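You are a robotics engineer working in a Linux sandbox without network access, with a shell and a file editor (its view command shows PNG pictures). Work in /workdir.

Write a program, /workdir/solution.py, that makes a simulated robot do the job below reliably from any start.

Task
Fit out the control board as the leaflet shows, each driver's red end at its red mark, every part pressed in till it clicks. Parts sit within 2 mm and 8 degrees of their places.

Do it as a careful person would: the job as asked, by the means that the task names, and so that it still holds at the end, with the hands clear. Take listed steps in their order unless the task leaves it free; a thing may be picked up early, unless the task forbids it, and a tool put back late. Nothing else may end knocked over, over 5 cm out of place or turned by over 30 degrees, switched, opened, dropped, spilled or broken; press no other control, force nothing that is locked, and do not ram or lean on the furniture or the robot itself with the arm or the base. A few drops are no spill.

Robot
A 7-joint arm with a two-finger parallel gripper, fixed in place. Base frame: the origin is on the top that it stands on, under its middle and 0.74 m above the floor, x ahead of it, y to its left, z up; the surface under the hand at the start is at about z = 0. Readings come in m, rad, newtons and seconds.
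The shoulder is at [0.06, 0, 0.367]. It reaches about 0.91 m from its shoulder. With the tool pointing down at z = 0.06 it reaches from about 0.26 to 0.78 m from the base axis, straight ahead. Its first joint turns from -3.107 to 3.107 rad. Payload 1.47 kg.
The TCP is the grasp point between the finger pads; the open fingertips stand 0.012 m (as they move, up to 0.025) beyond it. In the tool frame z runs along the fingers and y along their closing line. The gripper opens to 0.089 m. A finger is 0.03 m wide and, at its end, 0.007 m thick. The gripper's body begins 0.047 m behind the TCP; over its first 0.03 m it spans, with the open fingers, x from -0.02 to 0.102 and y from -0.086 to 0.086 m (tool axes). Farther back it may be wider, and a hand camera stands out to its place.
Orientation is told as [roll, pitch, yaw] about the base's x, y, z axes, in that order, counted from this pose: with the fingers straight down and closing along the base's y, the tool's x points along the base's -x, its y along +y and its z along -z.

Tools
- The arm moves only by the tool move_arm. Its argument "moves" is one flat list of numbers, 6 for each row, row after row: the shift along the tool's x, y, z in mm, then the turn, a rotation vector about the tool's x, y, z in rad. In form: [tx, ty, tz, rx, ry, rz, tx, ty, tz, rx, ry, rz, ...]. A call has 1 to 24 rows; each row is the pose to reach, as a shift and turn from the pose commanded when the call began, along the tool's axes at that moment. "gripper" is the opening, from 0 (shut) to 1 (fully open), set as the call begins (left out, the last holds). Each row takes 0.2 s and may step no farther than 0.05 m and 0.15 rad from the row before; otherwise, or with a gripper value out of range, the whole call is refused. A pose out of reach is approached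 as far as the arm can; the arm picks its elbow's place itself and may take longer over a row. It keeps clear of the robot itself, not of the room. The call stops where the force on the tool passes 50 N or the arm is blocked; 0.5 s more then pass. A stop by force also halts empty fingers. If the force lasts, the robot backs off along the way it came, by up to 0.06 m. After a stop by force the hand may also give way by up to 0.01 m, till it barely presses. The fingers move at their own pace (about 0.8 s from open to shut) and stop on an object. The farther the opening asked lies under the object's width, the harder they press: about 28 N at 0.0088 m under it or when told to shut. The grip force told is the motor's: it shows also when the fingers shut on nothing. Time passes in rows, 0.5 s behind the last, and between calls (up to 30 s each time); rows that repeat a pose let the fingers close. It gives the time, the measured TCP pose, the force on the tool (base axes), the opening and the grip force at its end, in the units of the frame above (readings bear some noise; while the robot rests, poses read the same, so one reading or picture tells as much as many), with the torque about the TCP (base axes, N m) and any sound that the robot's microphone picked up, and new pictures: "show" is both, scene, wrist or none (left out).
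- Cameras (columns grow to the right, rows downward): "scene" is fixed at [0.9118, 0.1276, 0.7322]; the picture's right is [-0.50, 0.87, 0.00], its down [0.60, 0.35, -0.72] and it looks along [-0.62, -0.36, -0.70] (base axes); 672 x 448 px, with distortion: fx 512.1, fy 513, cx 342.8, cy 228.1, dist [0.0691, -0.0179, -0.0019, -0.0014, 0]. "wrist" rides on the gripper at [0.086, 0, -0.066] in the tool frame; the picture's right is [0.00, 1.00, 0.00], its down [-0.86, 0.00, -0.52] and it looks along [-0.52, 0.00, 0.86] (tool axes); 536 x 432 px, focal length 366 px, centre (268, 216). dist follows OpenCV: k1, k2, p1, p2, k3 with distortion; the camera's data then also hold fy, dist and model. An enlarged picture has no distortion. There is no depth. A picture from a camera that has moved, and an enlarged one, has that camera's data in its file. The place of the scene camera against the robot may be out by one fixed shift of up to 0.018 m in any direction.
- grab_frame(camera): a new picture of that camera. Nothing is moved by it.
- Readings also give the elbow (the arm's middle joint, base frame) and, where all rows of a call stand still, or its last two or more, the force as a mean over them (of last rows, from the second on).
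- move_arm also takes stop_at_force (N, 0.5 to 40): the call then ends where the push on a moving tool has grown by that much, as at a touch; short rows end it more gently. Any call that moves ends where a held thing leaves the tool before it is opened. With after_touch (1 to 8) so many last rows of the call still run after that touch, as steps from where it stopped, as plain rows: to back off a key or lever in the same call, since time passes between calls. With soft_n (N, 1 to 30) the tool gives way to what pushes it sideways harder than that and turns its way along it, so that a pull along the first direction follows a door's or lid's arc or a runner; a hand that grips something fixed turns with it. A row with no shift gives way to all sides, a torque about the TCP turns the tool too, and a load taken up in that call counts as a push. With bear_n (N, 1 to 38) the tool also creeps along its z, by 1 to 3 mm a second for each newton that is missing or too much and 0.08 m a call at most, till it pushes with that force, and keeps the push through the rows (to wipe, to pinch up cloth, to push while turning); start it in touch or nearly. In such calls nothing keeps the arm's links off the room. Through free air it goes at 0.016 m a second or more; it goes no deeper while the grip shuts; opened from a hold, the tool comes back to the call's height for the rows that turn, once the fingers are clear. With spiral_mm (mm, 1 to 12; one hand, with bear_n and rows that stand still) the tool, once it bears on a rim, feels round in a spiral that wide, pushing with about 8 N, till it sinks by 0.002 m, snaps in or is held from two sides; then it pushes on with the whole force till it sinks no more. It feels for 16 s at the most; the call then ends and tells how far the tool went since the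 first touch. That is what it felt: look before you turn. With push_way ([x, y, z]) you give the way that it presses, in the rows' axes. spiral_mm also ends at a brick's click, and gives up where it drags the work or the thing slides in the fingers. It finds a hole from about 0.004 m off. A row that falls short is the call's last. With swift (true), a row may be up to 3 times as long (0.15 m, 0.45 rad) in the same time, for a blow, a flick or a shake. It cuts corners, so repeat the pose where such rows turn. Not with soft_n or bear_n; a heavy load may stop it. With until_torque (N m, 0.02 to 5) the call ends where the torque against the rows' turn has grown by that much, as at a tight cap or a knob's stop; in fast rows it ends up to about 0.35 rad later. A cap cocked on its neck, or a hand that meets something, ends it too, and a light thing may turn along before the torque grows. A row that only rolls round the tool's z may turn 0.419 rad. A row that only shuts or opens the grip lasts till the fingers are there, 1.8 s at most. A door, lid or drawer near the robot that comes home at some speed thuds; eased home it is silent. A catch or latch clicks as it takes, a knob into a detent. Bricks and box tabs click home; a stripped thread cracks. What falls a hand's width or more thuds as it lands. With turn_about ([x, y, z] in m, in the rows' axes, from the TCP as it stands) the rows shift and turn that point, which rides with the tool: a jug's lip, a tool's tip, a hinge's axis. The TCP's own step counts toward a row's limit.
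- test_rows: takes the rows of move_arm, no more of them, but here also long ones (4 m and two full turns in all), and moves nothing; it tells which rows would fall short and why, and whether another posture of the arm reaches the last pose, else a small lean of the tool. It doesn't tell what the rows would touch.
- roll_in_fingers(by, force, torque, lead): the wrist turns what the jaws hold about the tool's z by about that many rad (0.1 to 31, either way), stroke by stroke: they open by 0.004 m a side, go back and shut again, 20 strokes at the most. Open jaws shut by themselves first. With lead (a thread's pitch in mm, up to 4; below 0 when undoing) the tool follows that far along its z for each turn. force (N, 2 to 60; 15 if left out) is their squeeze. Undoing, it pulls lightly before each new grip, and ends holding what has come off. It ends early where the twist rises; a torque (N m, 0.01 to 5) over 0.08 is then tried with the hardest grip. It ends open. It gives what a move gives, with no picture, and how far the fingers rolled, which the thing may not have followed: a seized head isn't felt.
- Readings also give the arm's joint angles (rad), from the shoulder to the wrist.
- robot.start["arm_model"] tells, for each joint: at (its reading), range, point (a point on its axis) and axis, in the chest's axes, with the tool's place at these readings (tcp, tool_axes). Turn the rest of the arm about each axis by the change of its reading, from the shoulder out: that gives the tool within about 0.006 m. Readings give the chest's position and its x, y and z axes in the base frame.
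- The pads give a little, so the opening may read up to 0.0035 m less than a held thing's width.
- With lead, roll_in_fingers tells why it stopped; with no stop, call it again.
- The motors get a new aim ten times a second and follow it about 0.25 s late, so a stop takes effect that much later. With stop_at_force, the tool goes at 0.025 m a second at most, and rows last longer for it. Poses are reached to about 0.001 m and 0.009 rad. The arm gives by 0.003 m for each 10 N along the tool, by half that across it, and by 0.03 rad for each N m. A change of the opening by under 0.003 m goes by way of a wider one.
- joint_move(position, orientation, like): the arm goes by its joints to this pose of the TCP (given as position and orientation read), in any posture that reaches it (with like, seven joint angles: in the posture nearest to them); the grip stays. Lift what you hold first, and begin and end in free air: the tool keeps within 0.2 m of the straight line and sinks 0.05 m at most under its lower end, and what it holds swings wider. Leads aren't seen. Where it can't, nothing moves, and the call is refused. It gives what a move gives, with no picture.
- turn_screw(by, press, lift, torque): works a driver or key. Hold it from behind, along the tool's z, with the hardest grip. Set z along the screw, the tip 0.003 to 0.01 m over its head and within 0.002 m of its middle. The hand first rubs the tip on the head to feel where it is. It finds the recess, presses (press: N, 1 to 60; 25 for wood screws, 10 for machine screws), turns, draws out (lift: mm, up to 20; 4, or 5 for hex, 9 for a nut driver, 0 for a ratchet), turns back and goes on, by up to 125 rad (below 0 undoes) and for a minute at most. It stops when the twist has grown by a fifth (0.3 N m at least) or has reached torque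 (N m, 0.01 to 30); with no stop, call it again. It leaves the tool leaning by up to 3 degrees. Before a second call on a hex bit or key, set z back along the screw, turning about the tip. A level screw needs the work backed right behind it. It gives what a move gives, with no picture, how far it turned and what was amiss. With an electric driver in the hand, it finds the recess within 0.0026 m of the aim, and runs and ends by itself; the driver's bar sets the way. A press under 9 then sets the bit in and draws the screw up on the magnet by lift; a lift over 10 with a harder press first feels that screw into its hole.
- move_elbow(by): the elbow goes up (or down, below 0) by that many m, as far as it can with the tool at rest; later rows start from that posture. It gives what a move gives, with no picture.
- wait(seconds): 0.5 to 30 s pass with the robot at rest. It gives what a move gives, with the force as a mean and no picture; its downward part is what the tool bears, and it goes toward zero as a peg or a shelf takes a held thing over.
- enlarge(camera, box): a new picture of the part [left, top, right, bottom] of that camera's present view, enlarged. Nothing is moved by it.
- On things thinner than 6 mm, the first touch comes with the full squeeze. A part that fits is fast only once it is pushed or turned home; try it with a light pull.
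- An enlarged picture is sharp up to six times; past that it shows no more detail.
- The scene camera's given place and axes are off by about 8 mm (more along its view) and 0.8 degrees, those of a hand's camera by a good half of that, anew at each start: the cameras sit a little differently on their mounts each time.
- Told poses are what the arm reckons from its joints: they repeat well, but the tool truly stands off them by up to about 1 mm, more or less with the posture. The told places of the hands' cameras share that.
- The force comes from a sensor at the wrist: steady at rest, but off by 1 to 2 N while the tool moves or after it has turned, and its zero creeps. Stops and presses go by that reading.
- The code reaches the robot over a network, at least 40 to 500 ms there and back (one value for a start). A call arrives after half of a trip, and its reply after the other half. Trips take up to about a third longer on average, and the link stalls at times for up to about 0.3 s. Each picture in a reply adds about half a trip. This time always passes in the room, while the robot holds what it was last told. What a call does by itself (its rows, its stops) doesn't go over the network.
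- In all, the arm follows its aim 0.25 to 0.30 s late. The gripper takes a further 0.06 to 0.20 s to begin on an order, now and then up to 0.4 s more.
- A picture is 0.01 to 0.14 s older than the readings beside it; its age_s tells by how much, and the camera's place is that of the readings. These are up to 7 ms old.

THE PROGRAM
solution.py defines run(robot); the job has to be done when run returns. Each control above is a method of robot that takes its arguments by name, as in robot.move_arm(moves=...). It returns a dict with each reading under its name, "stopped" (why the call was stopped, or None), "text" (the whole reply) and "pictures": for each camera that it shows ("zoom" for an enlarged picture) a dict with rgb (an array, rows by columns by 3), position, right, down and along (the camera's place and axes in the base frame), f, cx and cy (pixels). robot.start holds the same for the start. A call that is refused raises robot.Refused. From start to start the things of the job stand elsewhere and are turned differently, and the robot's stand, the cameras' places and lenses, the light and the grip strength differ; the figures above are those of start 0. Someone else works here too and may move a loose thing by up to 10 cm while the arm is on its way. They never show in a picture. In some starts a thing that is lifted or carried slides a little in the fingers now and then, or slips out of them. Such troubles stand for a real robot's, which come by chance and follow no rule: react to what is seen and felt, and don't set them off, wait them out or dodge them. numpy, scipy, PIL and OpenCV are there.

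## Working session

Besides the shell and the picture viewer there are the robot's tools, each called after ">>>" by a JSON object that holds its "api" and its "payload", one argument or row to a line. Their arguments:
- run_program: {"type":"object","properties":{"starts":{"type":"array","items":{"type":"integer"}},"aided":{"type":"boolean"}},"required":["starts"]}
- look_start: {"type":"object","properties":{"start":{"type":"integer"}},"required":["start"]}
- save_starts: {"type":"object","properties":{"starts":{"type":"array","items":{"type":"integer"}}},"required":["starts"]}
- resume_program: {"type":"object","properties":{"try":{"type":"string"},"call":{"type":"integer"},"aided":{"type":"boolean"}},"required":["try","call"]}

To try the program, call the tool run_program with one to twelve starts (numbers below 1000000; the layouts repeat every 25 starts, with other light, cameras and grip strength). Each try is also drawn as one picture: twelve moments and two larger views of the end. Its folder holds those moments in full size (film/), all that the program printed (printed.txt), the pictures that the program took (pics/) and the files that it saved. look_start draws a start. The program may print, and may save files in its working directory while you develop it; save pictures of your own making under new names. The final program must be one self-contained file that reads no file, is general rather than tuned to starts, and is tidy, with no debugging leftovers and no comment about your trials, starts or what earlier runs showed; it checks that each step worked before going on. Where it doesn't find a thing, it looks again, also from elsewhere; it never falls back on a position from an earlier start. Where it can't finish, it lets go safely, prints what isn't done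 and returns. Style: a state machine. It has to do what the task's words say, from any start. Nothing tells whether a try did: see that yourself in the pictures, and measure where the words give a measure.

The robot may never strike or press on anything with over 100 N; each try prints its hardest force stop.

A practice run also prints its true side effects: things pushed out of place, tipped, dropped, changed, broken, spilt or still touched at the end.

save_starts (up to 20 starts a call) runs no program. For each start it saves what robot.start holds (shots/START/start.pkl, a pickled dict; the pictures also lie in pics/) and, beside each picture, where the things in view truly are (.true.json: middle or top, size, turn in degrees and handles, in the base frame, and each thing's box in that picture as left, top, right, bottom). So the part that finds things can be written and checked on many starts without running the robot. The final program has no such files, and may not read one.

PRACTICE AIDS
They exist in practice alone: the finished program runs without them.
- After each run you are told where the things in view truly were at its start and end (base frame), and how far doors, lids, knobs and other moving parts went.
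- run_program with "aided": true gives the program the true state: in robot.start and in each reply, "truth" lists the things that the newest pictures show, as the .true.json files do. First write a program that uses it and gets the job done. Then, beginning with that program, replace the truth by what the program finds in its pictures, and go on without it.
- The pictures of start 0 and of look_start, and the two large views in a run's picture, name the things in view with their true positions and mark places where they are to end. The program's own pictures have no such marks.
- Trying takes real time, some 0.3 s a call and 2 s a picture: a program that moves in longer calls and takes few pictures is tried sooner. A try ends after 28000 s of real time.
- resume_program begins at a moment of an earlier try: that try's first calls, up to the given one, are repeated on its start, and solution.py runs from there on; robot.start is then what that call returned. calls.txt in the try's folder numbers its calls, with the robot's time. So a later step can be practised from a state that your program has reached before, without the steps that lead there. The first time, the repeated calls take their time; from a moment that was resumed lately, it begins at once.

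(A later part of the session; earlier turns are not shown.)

```bash
cd /workdir; cat src/80_job.py
```

```text
# ----------------------------------------------------------------------------
# The job, as a state machine.
# ----------------------------------------------------------------------------

TOUCH, PULL, TUG = 4.0, 9.0, 22.0   # N that count as a touch, as a light pull and as a firm one
PRESSES = (4, 7, 11, 15, 19, 24, 30)   # N with which a part is pressed, one after the other
# Where a part is tried beside its seat as seen: along the camera's line of sight, and across it.
POKES = np.array([(0, 0), (0, 0), (0.8, 0), (-0.8, 0), (0, 0.8), (0, -0.8), (1.6, 0), (-1.6, 0)])
LOOKING = 50.0                  # the opening at which the fingers leave the view free
MOST_ATTEMPTS, MOST_TROUBLES = 16, 50   # for one socket, and in all
SEARCH_DISTANCES = (330, 250, 430)


class Job:
    """Each state is a method that does its step, checks it and gives the next state."""

    def __init__(self, robot):
        self.arm = Arm(robot)
        self.world = World(self.arm)
        self.sight, self.planner = Sight(self.world), Planner(self.world)
        self.socket = self.part = self.carry = None
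        self.goal = None         # the socket, or None while a part is only being put out of the way
        self.seat = self.bias = None   # where the held part is to go, and how far beside that it is aimed
        self.lags = []           # by how much the arm has missed its aims over the socket
        self.misjudged = 0.0     # by how much the held part has been felt to be lower than it is seen
        self.way_out = []        # poses by which the hand leaves where it is
        self.last_seen = None    # where a part was before it went missing
        self.attempts = self.searches = self.carries = self.pokes = self.mishaps = self.troubles = 0
        self.given_up, self.stuck = [], []   # sockets, and places from which a part could not be got
        self.clicked, self.shaken = [], []   # sockets whose parts have clicked, and those to be looked at again
        self.remedies = []       # for a part that cannot be grasped where it lies; they take turns

    def run(self):
        state = self.rise
        while state:
            try:
                state = state()
            except Exception as trouble:   # whatever it is, the hand has to be got clear
                print(f"Trouble: {trouble}.")
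                self.troubles += 1
                if self.troubles > (MOST_TROUBLES + 5 if self.socket else 5):
                    state = self.report
                elif self.socket:
                    state = self.recover

    # Getting to know the bench

    def rise(self):
        arm = self.arm
        if not arm.slide(shifted(arm.aim, EZ * max(TALL + 60 - arm.aim[2, 3], 1))):
            arm.slide(shifted(arm.aim, -20 * unit(arm.aim[:3, 3] * [1, 1, 0])))
        return self.find_board

    def find_board(self):
        return self.find_leaflet if self.sight.find_board() else self.report

    def find_leaflet(self):
        return self.calibrate if self.sight.find_leaflet() else self.report

    def calibrate(self):
        return self.survey if self.sight.calibrate() else self.report

    def survey(self):
        self.sight.survey(380, lambda: False)
        return self.choose

    # Choosing a part

    def candidates(self):
        return [p for p in self.world.loose if p.kind is self.socket.kind]

    def choose(self):
        world = self.world
        if self.shaken:
            return self.review
        socket = next((s for s in SOCKETS if s not in world.seated and s not in self.given_up), None)
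        if socket is None or self.troubles > MOST_TROUBLES:
            return self.finish
        if socket is not self.socket:
            self.socket, self.attempts, self.searches, self.carries, self.planner.failures = socket, 0, 0, 0, []
            self.remedies = [self.rake, self.pluck]
        if self.attempts >= MOST_ATTEMPTS:
            return self.give_up
        if not self.candidates():
            return self.search
        mouth = apply(world.board.T, socket.seat[:3, 3])
        self.part, self.goal = min(self.candidates(), key=lambda p: np.linalg.norm(p.middle - mouth)
                                   + 2000 * max(0.8 - p.match.support, 0)
                                   + 1000 * any(np.linalg.norm(p.middle - place) < 10 for place in self.stuck)), socket
        if blocker := self.planner.covering(socket, self.part):
            self.part, self.goal = blocker, None
        return self.make_out if self.part in world.strays else self.inspect

    def look_round(self, thing, finished):
        """Look at a thing from other sides, till it is finished."""
        eyes = [apply(self.arm.tool, CAMERA[:3, 3])]
        while not finished() and len(eyes) < 3 and self.sight.look_at(thing.middle, shun=eyes, without=[thing]):
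            eyes.append(apply(self.arm.tool, CAMERA[:3, 3]))
            self.sight.scan()

    def make_out(self):
        """Something unknown lies in the way into the socket. If no look tells what it is, touch has to."""
        world, middle = self.world, self.part.middle
        self.attempts += 1
        self.arm.grip(WIDEST)

        def near(stray):
            return np.linalg.norm(stray.middle - middle) < 25

        self.look_round(self.part, lambda: not any(map(near, world.strays)))
        world.strays = [s for s in world.strays if not near(s)]
        return self.choose

    def search(self):
        """Look at what could not be made out and at the board, then over the bench again."""
        sight, kind = self.sight, self.socket.kind
        if self.searches == len(SEARCH_DISTANCES):
            return self.give_up
        self.arm.grip(WIDEST)
        if self.last_seen is not None and sight.look_at(self.last_seen, WIDE_VIEWS):
            sight.scan()
        for stray in [s for s in self.world.strays if kind in s.kind.kinds][:4]:
            self.look_round(stray, self.candidates)
        self.look_round(self.world.board, self.candidates)
        if not self.candidates():
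            sight.survey(SEARCH_DISTANCES[self.searches], self.candidates, self.last_seen)
            self.searches += 1
        return self.choose

    def give_up(self):
        self.given_up.append(self.socket)
        return self.choose

    def inspect(self):
        """Take a close look at the part and at what lies round it."""
        part, sight = self.part, self.sight
        self.attempts += 1
        self.last_seen = part.middle
        self.arm.grip(max(self.arm.asked, LOOKING))
        eyes = []
        for _ in range(3):
            if not sight.look_at(self.last_seen, shun=eyes, without=[part]):
                break
            eyes.append(apply(self.arm.tool, CAMERA[:3, 3]))
            found = [p for p in sight.scan(self.last_seen) if p.kind is part.kind]
            nearest = min(found, key=lambda p: np.linalg.norm(p.middle - self.last_seen), default=None)
            if nearest and np.linalg.norm(nearest.middle - self.last_seen) < 25:
                self.part = nearest
                return self.plan
            if part not in self.world.loose and not any(np.linalg.norm(s.middle - self.last_seen) < 25 for s in self.world.strays):
                break
        if part in self.world.loose:
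            self.world.loose.remove(part)
        return self.choose

    def plan(self):
        """Plan a carry. Where there is none, make room: take a neighbour away, or get the part into the open."""
        if self.attempts > MOST_ATTEMPTS:
            return self.choose
        planner, part = self.planner, self.part
        self.carry = planner.plan(part, self.goal, REGRASP * (1 + self.carries / 2))
        if self.carry:
            return self.reach
        for other in planner.neighbours(part, self.goal):
            if planner.plan(other, None):
                self.part, self.goal = other, None
                return self.inspect
        self.shaken = [s for s, other in self.world.seated.items() if np.linalg.norm(other.middle - part.middle) < 35]
        self.remedies.reverse()
        return self.remedies[-1]

    def pluck(self):
        self.carry = self.planner.pluck(self.part)
        if self.carry:
            return self.reach
        self.attempts += 1
        self.stuck.append(self.part.middle)
        return self.choose

    def rake(self):
        arm, part = self.arm, self.part
        push = self.planner.rake(part)
        if push is None:
            self.attempts += 0.5
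            return self.plan
        (above, start, end), joints = push
        self.planner.failures.append(start)
        arm.grip(0)
        if not self.world.travel(above, joints):
            return self.choose
        self.way_out = [above]
        self.touch_down(start)
        begin, stroke = arm.aim, end[:3, 3] - start[:3, 3]
        arm.slide(shifted(begin, stroke), step=4.0, stop_at_force=PULL)
        done = arm.aim[:3, 3] - begin[:3, 3]
        part.T = shifted(part.T, unit(done) * max(np.linalg.norm(done) - 8, 0))
        back = shifted(arm.aim, -unit(stroke) * min(np.linalg.norm(done), 8))
        self.way_out = [back, shifted(back, 50 * EZ)]
        self.withdraw()
        return self.inspect

    # Taking it

    def reach(self):
        arm, part, carry = self.arm, self.part, self.carry
        far, _, tool = carry.taking.path()
        arm.grip(carry.width + SPARE)
        if self.world.travel(far, carry.taking.joints):
            match = self.sight.refit(part, part.T, twist=0.03)
            if match.followed and np.linalg.norm(match.T[:3, 3] - part.T[:3, 3]) < 4:
                part.T = match.T
                return self.grasp
        self.planner.failures.append(tool)
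        return self.choose

    def touch_down(self, *way):
        """Go along a way with care. A touch just short of its end is eased off, an earlier one is trouble."""
        arm = self.arm
        if not arm.slide(*way, step=5.0, stop_at_force=TOUCH):
            arm.slide(shifted(arm.aim, 0.6 * EZ))
        if np.linalg.norm(arm.aim[:3, 3] - way[-1][:3, 3]) > 2.5:
            self.planner.failures.append(way[-1])
            raise Trouble("the hand met something on its way")

    def grasp(self):
        arm, world, part, carry = self.arm, self.world, self.part, self.carry
        far, near, tool = carry.taking.path(part.T if carry.leaving else None)
        self.way_out = [near, far]
        self.touch_down(far, near, tool)
        match = self.sight.refit(part, part.T)
        if match.quality < 0.3 and not match.followed:
            raise Trouble("the part is no longer between the fingers")
        planned, seen = inverse(carry.taking.grasp), inverse(arm.tool) @ (match.T if match.followed else part.T)
        part.grip = nudged(planned, difference(seen, planned) * [1, 0, 1, 0, 1, 0])   # the fingers centre and square it
        for opening in (0,) if carry.leaving else (carry.width - 1.8, carry.width - 5):   # a small bite must be gentle
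            if not arm.laden:
                arm.grip(max(opening, 0))
        if not self.holds():
            self.planner.failures.append(tool)
            raise Trouble("the fingers did not close on the part")
        world.loose.remove(part)
        world.held, part.play, self.mishaps = part, 1.0, 0
        return self.lift

    def lift(self):
        """Raise the part. One that is fast in its own socket is left there."""
        arm, world, part = self.arm, self.world, self.part
        self.carries += 1
        pull = PULL if self.goal in self.clicked else TUG
        if not arm.slide(self.way_out[0], step=3.0, stop_at_force=pull) and self.holds():
            if self.goal and any(self.sight.is_home(part.T, seat) for seat in world.seats(self.goal)):
                self.seat = part.T
                return self.release
            if not arm.slide(self.way_out[0], step=3.0, stop_at_force=TUG):
                self.planner.failures.append(arm.aim)
                world.loose.append(self.let_go())
                raise Trouble("the part is caught")
        self.withdraw()
        if self.carry.leaving:
            return self.bring
        self.planner.failures.append(self.carry.taking.path()[2])
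        return self.lay_down

    def holds(self):
        return -4.5 < self.arm.opening - self.carry.width < 1.5 and self.arm.laden

    def withdraw(self):
        if self.way_out:
            way, self.way_out = self.way_out, []
            self.arm.slide(*way, step=10.0)

    def check_hold(self):
        if self.arm.stopped:
            self.arm.rest()
        if not self.arm.laden:
            raise Trouble("the part has slipped out of the fingers")

    def after_slip(self, shift=1.5, twist=3 * DEG):
        """Measure how the part sits in the hand. Gives the state that deals with a slip, if there was one."""
        self.check_hold()
        if not self.holds() or not self.sight.measure_grip():
            return self.lay_down
        slip = difference(self.part.grip, inverse(self.carry.leaving.grasp))
        return self.replan if np.linalg.norm(slip[:3]) > shift or np.linalg.norm(slip[3:]) > twist else None

    def bring(self):
        carry = self.carry
        if state := self.after_slip():
            return state
        if not self.world.travel(carry.leaving.path()[0], carry.leaving.joints):
            self.planner.failures.append(carry.leaving.path()[2])
            return self.replan
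        if state := self.after_slip():
            return state
        carry.leaving.grasp = inverse(self.part.grip)
        far, near, _ = carry.leaving.path()
        self.way_out = [near, far]
        return self.arrive if carry.final else self.set_down

    def replan(self):
        """Plan on from the way that the part really sits in the hand."""
        self.withdraw()
        self.attempts += 0.5
        if self.attempts > MOST_ATTEMPTS:
            return self.lay_down
        for goal in dict.fromkeys((self.goal, None)):
            if carry := self.planner.plan(self.part, goal, REGRASP * (1 + self.carries / 2), self.carry.width):
                self.carry = carry
                return self.bring
        return self.lay_down

    def set_down(self):
        far, near, tool = self.carry.leaving.path()
        self.touch_down(far, near, shifted(tool, 3 * EZ))
        self.arm.slide(shifted(tool, -3 * EZ), step=0.5, stop_at_force=2.0)
        self.world.loose.append(self.let_go())
        self.withdraw()
        return self.inspect if self.goal else self.choose

    def lay_down(self):
        """Put the part on an open spot just as it sits in the hand, to be found anew."""
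        arm, world = self.arm, self.world
        self.withdraw()
        self.check_hold()
        poses = np.array([flat_pose(x, y, yaw, 150) @ pose(FINGERS_DOWN) for x, y, _ in self.planner.free_spots(self.part)
                          for yaw in np.arange(8) * math.pi / 4])
        joints, cost = self.sight.rate_viewpoints(poses)
        if not any(np.isfinite(cost[k]) and world.travel(poses[k], joints[k]) for k in np.argsort(cost)[:6]):
            raise Trouble("there is no free way for the part")
        self.check_hold()
        self.way_out, self.last_seen = [arm.aim], arm.aim[:3, 3] * [1, 1, 0]
        arm.slide(shifted(arm.aim, EZ * (fingertip(arm.opening) + 1 - arm.aim[2, 3])), step=1.5, stop_at_force=2.5)
        self.let_go()
        self.withdraw()
        return self.look_for_it

    def let_go(self):
        part, self.world.held = self.world.held, None
        part.T = self.arm.tool @ part.grip
        self.arm.grip(max(self.carry.width, self.arm.opening) + SPARE)
        return part

    # Fitting it

    def sight_seat(self):
        """The part's seat as the camera has it from here."""
        return self.sight.board_from_here(self.socket) @ inverse(self.world.board.T) @ self.carry.leaving.part_pose

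    def hover(self, gap):
        """Go to where the part's foot is so far above the socket."""
        arm = self.arm
        goal = shifted(self.seat, (self.part.kind.foot + gap) * EZ + self.bias) @ inverse(self.part.grip)
        self.lags.append(difference(arm.aim, arm.tool) * [1, 1, 0, 1, 1, 1])
        if not arm.slide(nudged(goal, sum(self.lags) / (len(self.lags) + 0.7)), step=2.0, stop_at_force=TOUCH):
            arm.slide(shifted(arm.aim, EZ))

    def arrive(self):
        far, near, _ = self.carry.leaving.path()
        self.bias, self.lags, self.misjudged, self.pokes = np.zeros(3), [], 0.0, 0
        self.touch_down(far, shifted(near, 2 * EZ))
        self.seat = self.sight_seat()
        self.hover(3.0)
        return self.align

    def align(self):
        """Bring the part's foot just over the socket's mouth, by sight."""
        arm, part = self.arm, self.part
        self.seat = self.sight_seat()
        for _ in range(4):
            if state := self.after_slip(3.0, 6 * DEG):
                return state
            miss = difference(arm.tool @ part.grip, shifted(self.seat, self.bias))
            beside = (miss[:3] + part.kind.foot * np.cross(EZ, miss[3:]))[:2]
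            if np.linalg.norm(beside) < 0.4 and np.linalg.norm(miss[3:]) < 1.5 * DEG:
                break
            self.hover(2.0)
        return self.press

    def press(self):
        """Lower the part into its socket and press ever harder as long as it yields, till it clicks."""
        arm, part, clicks, start = self.arm, self.part, self.arm.clicks, self.arm.tool
        home = shifted(arm.aim, EZ * ((self.seat - arm.tool @ part.grip)[2, 3] + self.misjudged))

        def push(force):
            arm.slide(shifted(home, -EZ * (1.5 + GIVE * force)), step=0.6, stop_at_force=force)

        for force in PRESSES:
            push(force)
            if arm.clicks > clicks:
                self.clicked.append(self.socket)
                push(PULL)
                return self.release
            sunk = part.kind.foot - (arm.aim - home)[2, 3]
            pushed_aside = np.linalg.norm((arm.tool - start)[:2, 3]) > 2.2
            if (force > TOUCH and sunk < 0.12 * force - 0.4) or pushed_aside or not arm.stopped or not self.holds():
                break
        return self.feel

    def feel(self):
        """The part has not clicked. If it stands on the rim its height is known, and so the aim can be bettered."""
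        arm, part = self.arm, self.part
        self.pokes += 1
        self.after_slip()
        self.seat, T = self.sight_seat(), arm.tool @ part.grip
        ray, height = T[:3, 3] - apply(arm.tool, CAMERA[:3, 3]), T[2, 3] - self.seat[2, 3] - part.kind.foot
        if -1.5 < height < 3:
            self.misjudged = 0.8 * height
        lifted = arm.slide(shifted(arm.aim, EZ * max(2 + self.misjudged - height, 1)), step=1.0, stop_at_force=TUG)
        if not lifted and self.sight.is_home(T, self.seat):
            return self.release
        if self.pokes == len(POKES):
            self.planner.failures.append(self.carry.leaving.path()[2])
            return self.lay_down
        self.bias = self.misjudged * ray / ray[2] + turn(EZ * heading(ray))[:, :2] @ POKES[self.pokes]
        self.hover(2.0)
        return self.align

    def release(self):
        part = self.let_go()
        self.withdraw()
        part.T = min(self.world.seats(self.socket), key=lambda T: np.linalg.norm(difference(T, self.seat)[3:]))
        self.world.seated[self.socket] = part
        return self.verify(self.socket)

    def verify(self, socket):
        """See that a socket's part sits in its place; else it counts as loose again."""
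        world, sight, eyes = self.world, self.sight, []
        part = world.seated[socket]
        for _ in range(3):
            match = sight.refit(part, part.T)
            if match.followed and sight.is_home(match.T, part.T):
                return self.choose
            eyes.append(apply(self.arm.tool, CAMERA[:3, 3]))
            sight.look_at(part.middle, SIDE_VIEWS, shun=eyes, without=[part])
        del world.seated[socket]
        self.last_seen = part.middle
        return self.look_for_it

    def review(self):
        """Look at a fitted part that the fingers may have raised while they worked at another."""
        socket = self.shaken.pop()
        part = self.world.seated[socket]
        self.arm.grip(WIDEST)
        return self.verify(socket) if self.sight.look_at(part.middle, SIDE_VIEWS, without=[part]) else self.choose

    # When things go wrong, and at the end

    def recover(self):
        """Get clear, and go on from what is then in the hand."""
        arm, world = self.arm, self.world
        arm.rest()
        if world.held and arm.laden:
            self.mishaps += 1
            return self.replan if self.holds() and self.mishaps == 1 else self.lay_down
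        if world.held:
            self.last_seen, world.held = apply(arm.tool, world.held.grip[:3, 3]) * [1, 1, 0], None
            self.withdraw()
            return self.look_for_it
        if arm.laden:
            arm.grip(arm.opening + SPARE)
        self.withdraw()
        return self.choose

    def look_for_it(self):
        """See where a part has come to lie that left the hand, and whether anything lies on the board."""
        board = self.world.board.middle
        self.attempts += 1
        self.arm.grip(WIDEST)
        for point in [self.last_seen, board][:1 + (np.linalg.norm(self.last_seen - board) > 70)]:
            if self.sight.look_at(point, WIDE_VIEWS):
                self.sight.scan()
        return self.choose

    def finish(self):
        """Raise the hand well clear."""
        arm = self.arm
        joints = self.world.aloft(arm.joints)[-1]
        self.world.travel(arm.kinematics.forward(joints[None])[0][0], joints)
        return self.report

    def report(self):
        if self.world.held:
            self.arm.slide(shifted(self.arm.aim, -EZ * self.arm.aim[2, 3]), step=1.5, stop_at_force=2.5)
            self.let_go()
            self.arm.slide(shifted(self.arm.aim, 50 * EZ))
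        missing = [s.name for s in SOCKETS if s not in self.world.seated]
        print(f"Not done: {', '.join(missing)}." if missing else "All parts are fitted.")


def run(robot):
    Job(robot).run()
```

```bash
cd /workdir; cat src/60_sight.py
```

```text
# ----------------------------------------------------------------------------
# Looking: finding the board, the leaflet, the racks and the parts.
# ----------------------------------------------------------------------------

# Colours that parts are spotted by, and the colours on the board that may pass for them.
FAMILIES, LOOKALIKES = ([[MATERIALS.index(m) for m in names.split()] for names in group] for group in (
    ("blue", "gold yellow orange", "red", "green", "purple"), ("blue teal", "yellow red", "red", "green", "blue")))
PINCHED = (0.02, 0.05, 0.02)   # how far a held part may turn about the tool's axes
ANYHOW = Rotation.random(900, random_state=0).as_matrix()
CLOSE_VIEWS = [(170, 0, 0.0), (170, -15, 0.3), (170, 20, 0.5), (230, 0, 0.6), (230, -20, 0.8), (230, 31, 1.0),
               (230, 50, 1.2), (320, -20, 1.6), (320, 0, 1.6), (320, 45, 1.8)]   # distance, pitch in degrees, cost
SIDE_VIEWS = [(190, -15, 0.0), (250, -15, 0.4), (190, 0, 0.8), (320, -20, 1.2), (250, 15, 2.0)]
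WIDE_VIEWS = [(330, 15, 0.0), (330, 0, 0.2), (330, 31, 0.3), (400, -15, 0.8)]


def viewpoint(target, distance, pitch, azimuth):
    """The pose of the tool in which its camera looks straight at a point."""
    R = turn(EZ * azimuth) @ turn(EY * pitch * DEG) @ FINGERS_DOWN
    return pose(R, target - R @ apply(CAMERA, (0, 0, distance)))


def over(thing, point, margin=0.0):
    """Whether a point lies above or in a thing that stands level."""
    local, shape = apply(inverse(thing.T), point)[..., :2], thing.kind.shape
    return ((local > shape.low[:2] - margin) & (local < shape.high[:2] + margin)).all(-1)


def paint(mask, view, thing, boxes):
    for corners in apply(thing.T, thing.kind.shape.corners[boxes]):
        if ((corners - view.eye) @ view.T[:3, 2]).min() > 20:
            cv2.fillConvexPoly(mask, cv2.convexHull(view.project(corners).round().astype(np.int32)), 1)


class Sight:
    def __init__(self, world):
        self.world, self.arm = world, world.arm
        self.lens = View(self.arm.robot.start["pictures"]["wrist"])
        self.correction, self.gains = np.eye(4), None   # of the camera's place and of its colours

    # Pictures

    def view_of(self, picture, *without):
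        gains = TABLE_COLOUR * 255 / np.median(picture["rgb"], axis=(0, 1)) if self.gains is None else self.gains
        view = View(picture, self.correction, gains)
        self.arm.tool = view.tool   # the camera's place is told more steadily than the tool's
        view.hiding = self.world.things(*without) + [Thing(hand(round(self.arm.opening - 1.5)), view.tool)]
        held = self.world.held
        if held and held not in without:
            view.hiding.append(Thing(held.kind, view.tool @ held.grip))
        return view

    def snap(self):
        """A whole picture. Only the hand, the stand and the leaflet count as hiding things."""
        world = self.world
        small = [t for t in world.things() if t not in (world.stand, world.leaflet)]
        return self.view_of(self.arm.robot.grab_frame(camera="wrist")["pictures"]["wrist"], *small)

    def zoom(self, point, size, *without):
        """An enlarged picture of what lies round a point, size mm across."""
        lens = self.lens
        lens.T = self.arm.tool @ CAMERA @ self.correction
        whole = np.array([lens.width, lens.height])
        extent = whole * np.clip(size * lens.scale_at(point) / lens.height, 1 / 6, 1)
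        corner = np.clip(lens.project(point) - extent / 2, 0, whole - extent)
        reply = self.arm.robot.enlarge(camera="wrist", box=[round(x) for x in (*corner, *(corner + extent))])
        return self.view_of(reply["pictures"]["zoom"], *without)

    def close_up(self, part, T):
        return self.zoom(apply(T, part.kind.shape.middle), 2 * part.kind.shape.radius + 8, part)

    def refit(self, part, T, view=None, twist=0.02, play=2.0):
        """Fit a part closely, near a pose that it should have. The play is that along the closing line."""
        view = view or self.close_up(part, T)
        firm, slack = (stiffness((shift, min(shift, play), shift), twist, view.tool[:3, :3]) for shift in (1.0, 2.0))
        rough = fit_edges(part.kind.shape, T, [view], firm, (2.0, 1.2))[0]
        return Match(part.kind, rough, view, slack, (0.8, 0.5, 0.35, 0.3), limit=900)

    def measure_grip(self):
        """Find how the held part sits between the fingers, where it may have slid. Tells whether it was made out."""
        part = self.world.held
        view = self.close_up(part, self.arm.tool @ part.grip)

        def slid(shift):
            return self.refit(part, view.tool @ shifted(part.grip, shift), view, PINCHED, part.play)

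        match = slid(np.zeros(3))
        for distance, enough in ((2.5, 0.8), (5.0, 0.7)):
            if match.support < enough:
                other = max((slid(turn(EY * angle) @ (distance * EZ)) for angle in np.arange(8) * math.pi / 4),
                            key=lambda m: m.found)
                match = other if other.found > 1.15 * match.found and other.support > match.support + 0.1 else match
        if match.support > 0.55:
            part.grip = inverse(view.tool) @ match.T
        if match.support > 0.8:
            part.play = 0.02   # from one finger toward the other it cannot slide
        return match.support > 0.55

    def is_home(self, T, seat):
        """Whether a part is seen to be in a seat. Its distance from the camera is less certain than its bearing."""
        miss, ray = difference(T, seat), unit(seat[:3, 3] - apply(self.arm.tool, CAMERA[:3, 3]))
        return np.linalg.norm(np.cross(miss[:3], ray)) < 2 and abs(miss[:3] @ ray) < 5 and np.linalg.norm(miss[3:]) < 8 * DEG

    def board_from_here(self, socket):
        """The board's pose as the camera has it from where it is now."""
        board = self.world.board
        T, centre, prior = board.T, apply(board.T, socket.seat[:3, 3]), stiffness(1.5, 0.008)
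        views = [self.zoom(centre, size, board) for size in (95, 42)]
        T = fit_edges(BOARD.shape, T, views[:1], prior, (2.5, 1.5, 0.8), limit=1500)[0]
        T, _, support, _ = fit_edges(BOARD.shape, T, views, prior, (0.6, 0.4, 0.3), board.T, 3000)
        return T if support > 0.45 else board.T

    # Where to look from

    def rate_viewpoints(self, poses):
        """Postures for the poses, and what it costs to go there."""
        obstacles = self.world.obstacles(floor=self.world.unknown)
        joints, cost = self.world.postures(poses, obstacles)
        cost += 0.08 * np.abs(joints - self.arm.joints).sum(1)
        return joints, np.where(self.world.hand().clearance(poses, obstacles, 15.0) > 12, cost, np.inf)

    def look_at(self, point, views=CLOSE_VIEWS, azimuth=None, shun=(), without=()):
        """Point the camera at a point, from the wanted side or at least not from a shunned one."""
        options = list(itertools.product(views, np.arange(16) * math.pi / 8))
        poses = np.array([viewpoint(point, distance, pitch, a) for (distance, pitch, _), a in options])
        joints, cost = self.rate_viewpoints(poses)
        targets, hiders = point + 9 * np.array([EX, -EX, EY, -EY, -0.5 * EZ]), self.world.things(*without)
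        for k in np.flatnonzero(np.isfinite(cost)):
            eye, ((_, _, extra), a) = apply(poses[k], CAMERA[:3, 3]), options[k]
            cost[k] += extra + 4 * np.mean(first_hit(hiders, eye, targets - eye)[0] < 0.97)
            cost[k] += 0 if azimuth is None else 2 * abs(wrap(a - azimuth))
            cost[k] += sum(3 * max(1 - np.linalg.norm(unit(eye - point) - unit(other - point)) / 0.7, 0) for other in shun)
        return any(np.isfinite(cost[k]) and self.world.travel(poses[k], joints[k]) for k in np.argsort(cost)[:8])

    # The fixed things

    def find_board(self):
        start = self.arm.robot.start["pictures"]["scene"]
        scene = View(start, gains=TABLE_COLOUR.mean() * 255 / np.median(start["rgb"]))
        scene.hiding = [self.world.stand]
        yaws, axis = np.arange(0, 180, 5) * DEG, self.arm.kinematics.points[0] * [1, 1, 0]
        guesses = [T[:3, 3] for _, T in find_footprints(BOARD, [scene], axis, 700, yaws, 4.0)[:2]]
        ahead = heading(self.arm.tool[:3, 3] - axis)
        guesses += [axis + turn(EZ * (ahead + a)) @ (380 * EX) for a in (0, 0.7, -0.7)]
        for guess in guesses:
            if not self.look_at(guess, [(450, 31, 0), (450, 15, 0.3)]):
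                continue
            view = self.snap()
            score, T = find_footprints(BOARD, [view], guess, 360, yaws)[0]
            if score > 0.3:
                self.balance(view, T)
                view = self.zoom(T[:3, 3], 190)
                patch, prior = Patch(view, T[:3, 3], 125, 1.0), stiffness(4, (0.02, 0.02, 0.06))
                fits = [fit_edges(BOARD.shape, T @ pose(turn(EZ * a)), [view], prior, (5, 3, 2, 1)) for a in (0, math.pi)]
                T, _, support, _ = max(fits, key=lambda fit: patch.compare(BOARD.shape, fit[0], BOARD.colours)[0])
                if support > 0.4:
                    self.world.board = Thing(BOARD, flat_pose(*view.on_level(view.project(T[:3, 3]), 0)[:2], heading(T[:3, 0])))
                    return True
        return False

    def balance(self, view, board):
        """Set the colours by the bare table round the board."""
        points = np.array([(x, y, 0) for x in range(-200, 201, 8) for y in range(-160, 161, 8)
                           if abs(x) > 115 or abs(y) > 70], float)
        points = apply(board, points)
        colours = view.sample(view.project(points[view.sees(points)])[None], 1.5)[0] / view.gains
        brightness = colours.sum(1)
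        tint = np.median(colours / brightness[:, None], axis=0)
        self.gains = TABLE_COLOUR / (tint * np.percentile(brightness, 70))

    def find_leaflet(self):
        world, views = self.world, []
        board = world.board.T
        yaws = heading(board[:3, 0]) + np.arange(-40, 41, 2) * DEG
        for x in (0, -140, 140, -280, 280):
            if not self.look_at(apply(board, (x, 150, 0)), [(520, 20, 0), (520, 0, 0.2), (460, 31, 0.4)],
                                azimuth=heading(-board[:3, 1])):
                continue
            views.append(self.snap())
            score, T = find_footprints(LEAFLET, views, apply(board, (0, 180, 0)), 480, yaws, 4.0)[0]
            prior = stiffness((10, 10, 0.5), (0.003, 0.003, 0.05))
            T, weight, *_ = fit_edges(LEAFLET.shape, centred_leaflet(T @ LEAFLET_LEAN, views), views, prior, (10, 6, 4, 3))
            if score > 0.45 and np.linalg.inv(weight)[:2, :2].trace() < 9:
                world.leaflet, world.unknown = Thing(LEAFLET, T), LOW
                return True
        return False

    def calibrate(self):
        """Look at the board from all round, and work out where it is and how the camera sits."""
        board, sightings = self.world.board, []
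        guess = board.T

        def misfit(x):
            correction, T = nudged(np.eye(4), x[:6]), nudged(guess, x[6:])
            return np.concatenate([root @ difference(told @ correction @ seen, T) for told, seen, root in sightings]
                                  + [x[:3] / 4, x[3:6] / 0.012, [T[2, 3] / 0.5], T[2, :2] / 0.002])

        for distance, pitch, azimuth in ((250, 20, 0), (220, 0, 1.5), (220, -15, 0), (220, 0, -1.5), (220, 38, 3.14),
                                         (220, -10, 2.4)):
            if not self.look_at(board.middle, [(distance, pitch, 0), (distance + 60, 15, 1)],
                                heading(-guess[:3, 1]) + azimuth, without=[board]):
                continue
            view = self.zoom(board.middle, 170, board)
            T = Patch(view, board.middle, 160, 1.0).slide(BOARD.shape, board.T, BOARD.colours)[1]
            T, weight, support, _ = fit_edges(BOARD.shape, T, [view], stiffness(5, 0.02), (3, 2, 1.5, 1, 0.7, 0.5), limit=900)
            if support > 0.62:
                spread = np.linalg.inv(weight) + np.linalg.inv(stiffness(0.3, 0.001))
                sightings.append((view.told, inverse(view.T) @ T, np.linalg.cholesky(np.linalg.inv(spread)).T))
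                x = least_squares(misfit, np.zeros(12), x_scale=[1, 1, 1, 0.01, 0.01, 0.01] * 2, loss="soft_l1", f_scale=3).x
                self.correction, board.T = nudged(np.eye(4), x[:6]), nudged(guess, x[6:])
        return len(sightings) >= 3

    # The loose things

    def survey(self, distance, finished, first=None):
        """Look over the work area, always where most is still unseen, till all is seen or it is finished."""
        world = self.world
        (x0, y0), (x1, y1) = WORK_AREA
        cells, targets = (apply(world.board.T, [(x, y, 8) for x in np.arange(x0 + rim, x1 - rim + 1, step)
                                                for y in np.arange(y0 + rim, y1 - rim + 1, step)])
                          for rim, step in ((0, 25), (75, 100)))
        cells = cells[Solid.joined([t.kind.solid.at(t.T) for t in (world.stand, world.leaflet)]).distances(cells).min(1) > 0]
        poses = np.array([viewpoint(target, distance, pitch, a) for target in targets for pitch in (-10, 20, 45)
                          for a in (np.arange(6) + distance / 100) * math.pi / 3])
        joints, cost = self.rate_viewpoints(poses)
        poses, joints, cost = (x[np.isfinite(cost)] for x in (poses, joints, cost))
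        covers = np.array([self.coverage(T, cells) for T in poses])
        worth = np.ones(len(cells)) if first is None else 1 + 30 / (1 + (np.linalg.norm(cells - first, axis=1) / 100) ** 4)
        while not finished():
            gain = covers @ worth
            best = np.argmax(gain / (2 + cost + 0.1 * np.abs(joints - self.arm.joints).sum(1)))
            if gain[best] < 3:
                return
            if world.travel(poses[best], joints[best]):
                self.scan()
                worth[covers[best]] = 0
            covers[best] = False

    def coverage(self, tool, cells):
        """The cells that a picture from this pose shows well."""
        lens, world = self.lens, self.world
        lens.T, lens.hiding = tool @ CAMERA, [world.stand, world.leaflet, Thing(hand(round(self.arm.opening)), tool)]
        return lens.overlooks(cells, 25)

    def scan(self, focus=None):
        """Bring what is known of the things in view up to date. Those near the focus are looked at anew.
        Gives the parts that were recognised."""
        world, view = self.world, self.snap()
        self.update_racks(view)
        hsv = to_hsv(view.image(0.8))
        vivid = hsv[..., 1] * hsv[..., 2] > 0.06
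        colours = [vivid & (np.max([likeness(hsv, m) for m in family], axis=0) > 0.5) for family in FAMILIES]
        anew = []
        for part in list(world.loose):
            if view.overlooks(part.middle + 14 * np.array([EX, -EX, EY, -EY]), 3).all():
                if not self.still_there(view, hsv, part):
                    world.loose.remove(part)
                elif focus is not None and np.linalg.norm(part.middle - focus) < (70 if part.range > 260 else 12):
                    world.loose.remove(part)
                    anew.append(part)
        world.strays = [s for s in world.strays if not view.overlooks(s.middle[None], 25)[0]]
        found, tried = [], np.zeros(hsv.shape[:2], bool)
        while blob := self.next_blob(view, hsv, colours, tried):
            pixels, whole = blob
            tried[pixels[:, 1], pixels[:, 0]] = True
            (x, y), size, angle = cv2.minAreaRect(view.on_level(pixels, 12)[:, :2].astype(np.float32))
            ours = max(size) < 70 and world.outside(np.array([x, y, 0])) < 60
            shares = {m: likeness(hsv[pixels[:, 1], pixels[:, 0]], m).mean() for family in FAMILIES for m in family}
            kinds = [k for k in PART_KINDS if shares[k.colours[0]] > 0.25 or max(shares[c] for c in k.colours) > 0.5]
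            part = self.identify(view, pixels.mean(0), kinds) if ours and whole else None
            if part:
                world.loose = [p for p in world.loose if np.linalg.norm(p.middle - part.middle) > 9] + [part]
                found.append(part)
            elif whole or not ours:
                stray = Kind("stray", [box("none", *np.add(size, 2), (0, min(max(size) + 5, 32)))], spacing=100.0)
                stray.kinds = kinds if ours else []
                world.strays.append(Thing(stray, flat_pose(x, y, angle * DEG)))
        for old in anew:   # on ground of its own colour a part may not stand out
            if all(np.linalg.norm(old.middle - t.middle) > 14 for t in found + world.strays):
                if part := self.identify(view, view.project(old.middle), [old.kind]):
                    world.loose.append(part)
                    found.append(part)
        world.strays = [s for s in world.strays if all(np.linalg.norm(s.middle - p.middle) > 16 for p in world.loose)]
        return [p for p in found if p in world.loose]

    def still_there(self, view, hsv, part):
        """Whether a picture shows the part's colours where they should be, or else cannot show them."""
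        mask = np.zeros((view.height, view.width), np.uint8)
        paint(mask, view, part, np.s_[:])
        x, y = np.argwhere(mask)[:, ::-1].T
        rays = view.rays(np.c_[x, y])
        depth, material = first_hit([part], view.eye, rays)
        weight = np.where(COLOURED[material], 1.0, 0.3) * (np.isfinite(depth) & (material != MATERIALS.index("metal")))
        shown = weight * (first_hit(self.world.things(part), view.eye, rays)[0] > 0.97 * depth)
        return shown.sum() <= 0.4 * weight.sum() or np.average(likeness(hsv[y, x], material), weights=shown) > 0.18

    def next_blob(self, view, hsv, colours, tried):
        """The largest patch of a part's colour that no known thing accounts for: its pixels, and
        whether the picture shows all of it."""
        world, best, most = self.world, None, 22.0
        known, board = np.zeros((2, view.height, view.width), np.uint8)
        for part in world.loose + list(world.seated.values()):
            paint(known, view, part, np.s_[:])
        paint(board, view, world.board, [0])
        bare = (board > 0) & (likeness(hsv, MATERIALS.index("pcb")) > 0.3)
        if bare.sum() > 2000:   # a green plug is told from the bare board by being brighter
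            bare &= hsv[..., 2] < max(1.65 * np.median(hsv[bare][:, 2]), 0.32)
        margin = np.ones((2 * round(2 + 900 / max(view.eye[2], 100)) + 1,) * 2, np.uint8)
        for lookalikes, mask in zip(LOOKALIKES, colours):
            explained = known.copy()
            paint(explained, view, world.board, np.isin(BOARD.shape.material, lookalikes))
            explained = bare | (cv2.dilate(explained, margin) > 0)
            mask = cv2.morphologyEx((mask & ~explained & ~tried).astype(np.uint8), cv2.MORPH_CLOSE, np.ones((3, 3), np.uint8))
            count, labels, stats, centres = cv2.connectedComponentsWithStats(mask)
            points = view.on_level(centres, 12)
            for k in np.flatnonzero(stats[1:, 4] > 14) + 1:
                area = stats[k, 4] / view.scale_at(points[k]) ** 2
                if area > most and view.overlooks(points[k][None])[0]:
                    pixels = np.argwhere((labels == k) & ~tried)[:, ::-1]
                    if len(pixels) > 14:
                        best, most = (pixels, view.shows(pixels, 3).all()), area
        return best

    def identify(self, wide, pixel, kinds):
        """The part that shows at a pixel of a whole picture, if it is of one of the kinds."""
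        world = self.world
        if not kinds:
            return None
        raised = any(over(t, wide.on_level(pixel, 20), 3) for t in world.racks + [world.board])
        middles = {k: wide.on_level(pixel, 30 if k is STICK else 22 if raised else 9) for k in kinds}
        view = self.zoom(wide.on_level(pixel, 15), 58, *world.strays, *world.racks)
        matches = [recognise(k, view, middles[k], [turn(EZ * yaw) @ T[:3, :3] for T, _ in k.rests
                                                   for yaw in np.arange(24) * 15 * DEG]) for k in kinds]
        matches.sort(key=lambda m: -m.merit)
        best = self.settle(matches[0], view)
        if not best.sure and (best is matches[0] or best.support < 0.7):
            best = matches[0]
            for kind in [m.kind for m in matches]:
                if not best.sure:
                    best = max(best, recognise(kind, view, middles[kind], ANYHOW, 6), key=lambda m: m.merit)
            best = self.settle(best, view)
        fixed = Solid.joined([TABLE, BOARD.solid.at(world.board.T)]).with_berth(0)
        body = Solid.of(best.kind.shape.boxes[:1]).clearance(best.T[None], fixed)[0]
        if not best.good or body < -0.025 * np.linalg.norm(best.T[:3, 3] - view.eye):
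            return None
        part = Thing(best.kind, best.T)
        part.match, part.range = best, np.linalg.norm(part.middle - view.eye)
        return part

    def settle(self, match, view):
        """Set a match down on what bears it, if it lies as a part at rest does."""
        kind, racks, view, settled = match.kind, self.world.racks, copy.copy(view), []
        view.hiding = view.hiding + racks
        prior = stiffness((1.5, 1.5, 0.25), (0.004, 0.004, 0.1))
        for seen in [match.T @ twin for twin in kind.twins[:1 if match.sure else None]]:
            middle = apply(seen, kind.shape.middle)
            rest = max((T for T, _ in kind.rests), key=lambda T: T[2, :3] @ seen[2, :3])
            R = seen[:3, :3] @ aligning(rest[2, :3], seen[2, :3])
            T, ray = pose(R, middle - R @ kind.shape.middle), middle - view.eye
            levels = [] if any(over(rack, middle, -3) for rack in racks) or over(self.world.board, middle, -24) else [0.0]
            if any(over(rack, middle, 4) for rack in racks):
                levels += [RACK_TOP] + [RACK_TOP - kind.foot] * bool(rest[2, 2] > 0.99)
            doubt = 1 if match.sure else 2
            for drop in kind.lowest(T) - np.array(levels):
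                if abs(drop) < doubt * (3.5 + 0.025 * np.linalg.norm(ray)) and rest[2, :3] @ seen[2, :3] > math.cos(doubt * 9 * DEG):
                    rough = fit_edges(kind.outline, shifted(T, -drop * ray / ray[2]), [view], prior, (2.5, 1.2)[:2 * doubt - 2])[0]
                    settled.append(Match(kind, rough, view, prior, (0.8, 0.5, 0.35)))
        level = max(settled, key=lambda m: m.merit, default=match)
        if settled and not level.sure:
            beside = [shifted(level.T, turn(EZ * angle) @ EX) for angle in np.arange(6) * math.pi / 3]
            level = max([level] + [Match(kind, T, view, prior, (0.6, 0.5, 0.35)) for T in beside], key=lambda m: m.merit)
        return level if level.quality > match.quality - 0.05 and level.support > match.support - 0.12 else match

    def update_racks(self, view):
        world = self.world
        top = np.array([(x, y, RACK_TOP) for x in range(-72, 73, 8) for y in (-13, 13)], float)
        for rack in list(world.racks):
            points = apply(rack.T, top)
            points = points[view.overlooks(points, 3)]
            if len(points) > 12 and view.likeness(points[None], "grey").mean() < 0.3:
                world.racks.remove(rack)
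        centre = view.on_level(view.centre, RACK_TOP)
        reach = 3 * round(np.linalg.norm(centre - view.eye) * 0.36)
        for score, T in find_footprints(RACK, [view], centre, reach, np.arange(0, 180, 4) * DEG):
            same = [rack for rack in world.racks if over(rack, apply(T, top), 2).mean() > 0.2]
            if score < 0.36 or world.outside(T[:3, 3]) > 0 or over(world.board, apply(T, top), -5).any():
                continue
            if any(rack.score > score + 0.1 or rack.eye is view.T for rack in same):
                continue
            T, _, support, _ = fit_edges(RACK.shape, T, [view], stiffness((5, 5, 0.3), (0.002, 0.002, 0.05)), (7, 4, 2.5, 1.5))
            if support > 0.3:
                rack = Thing(RACK, T)
                rack.score, rack.eye = score, view.T
                world.racks = [r for r in world.racks if r not in same] + [rack]
```

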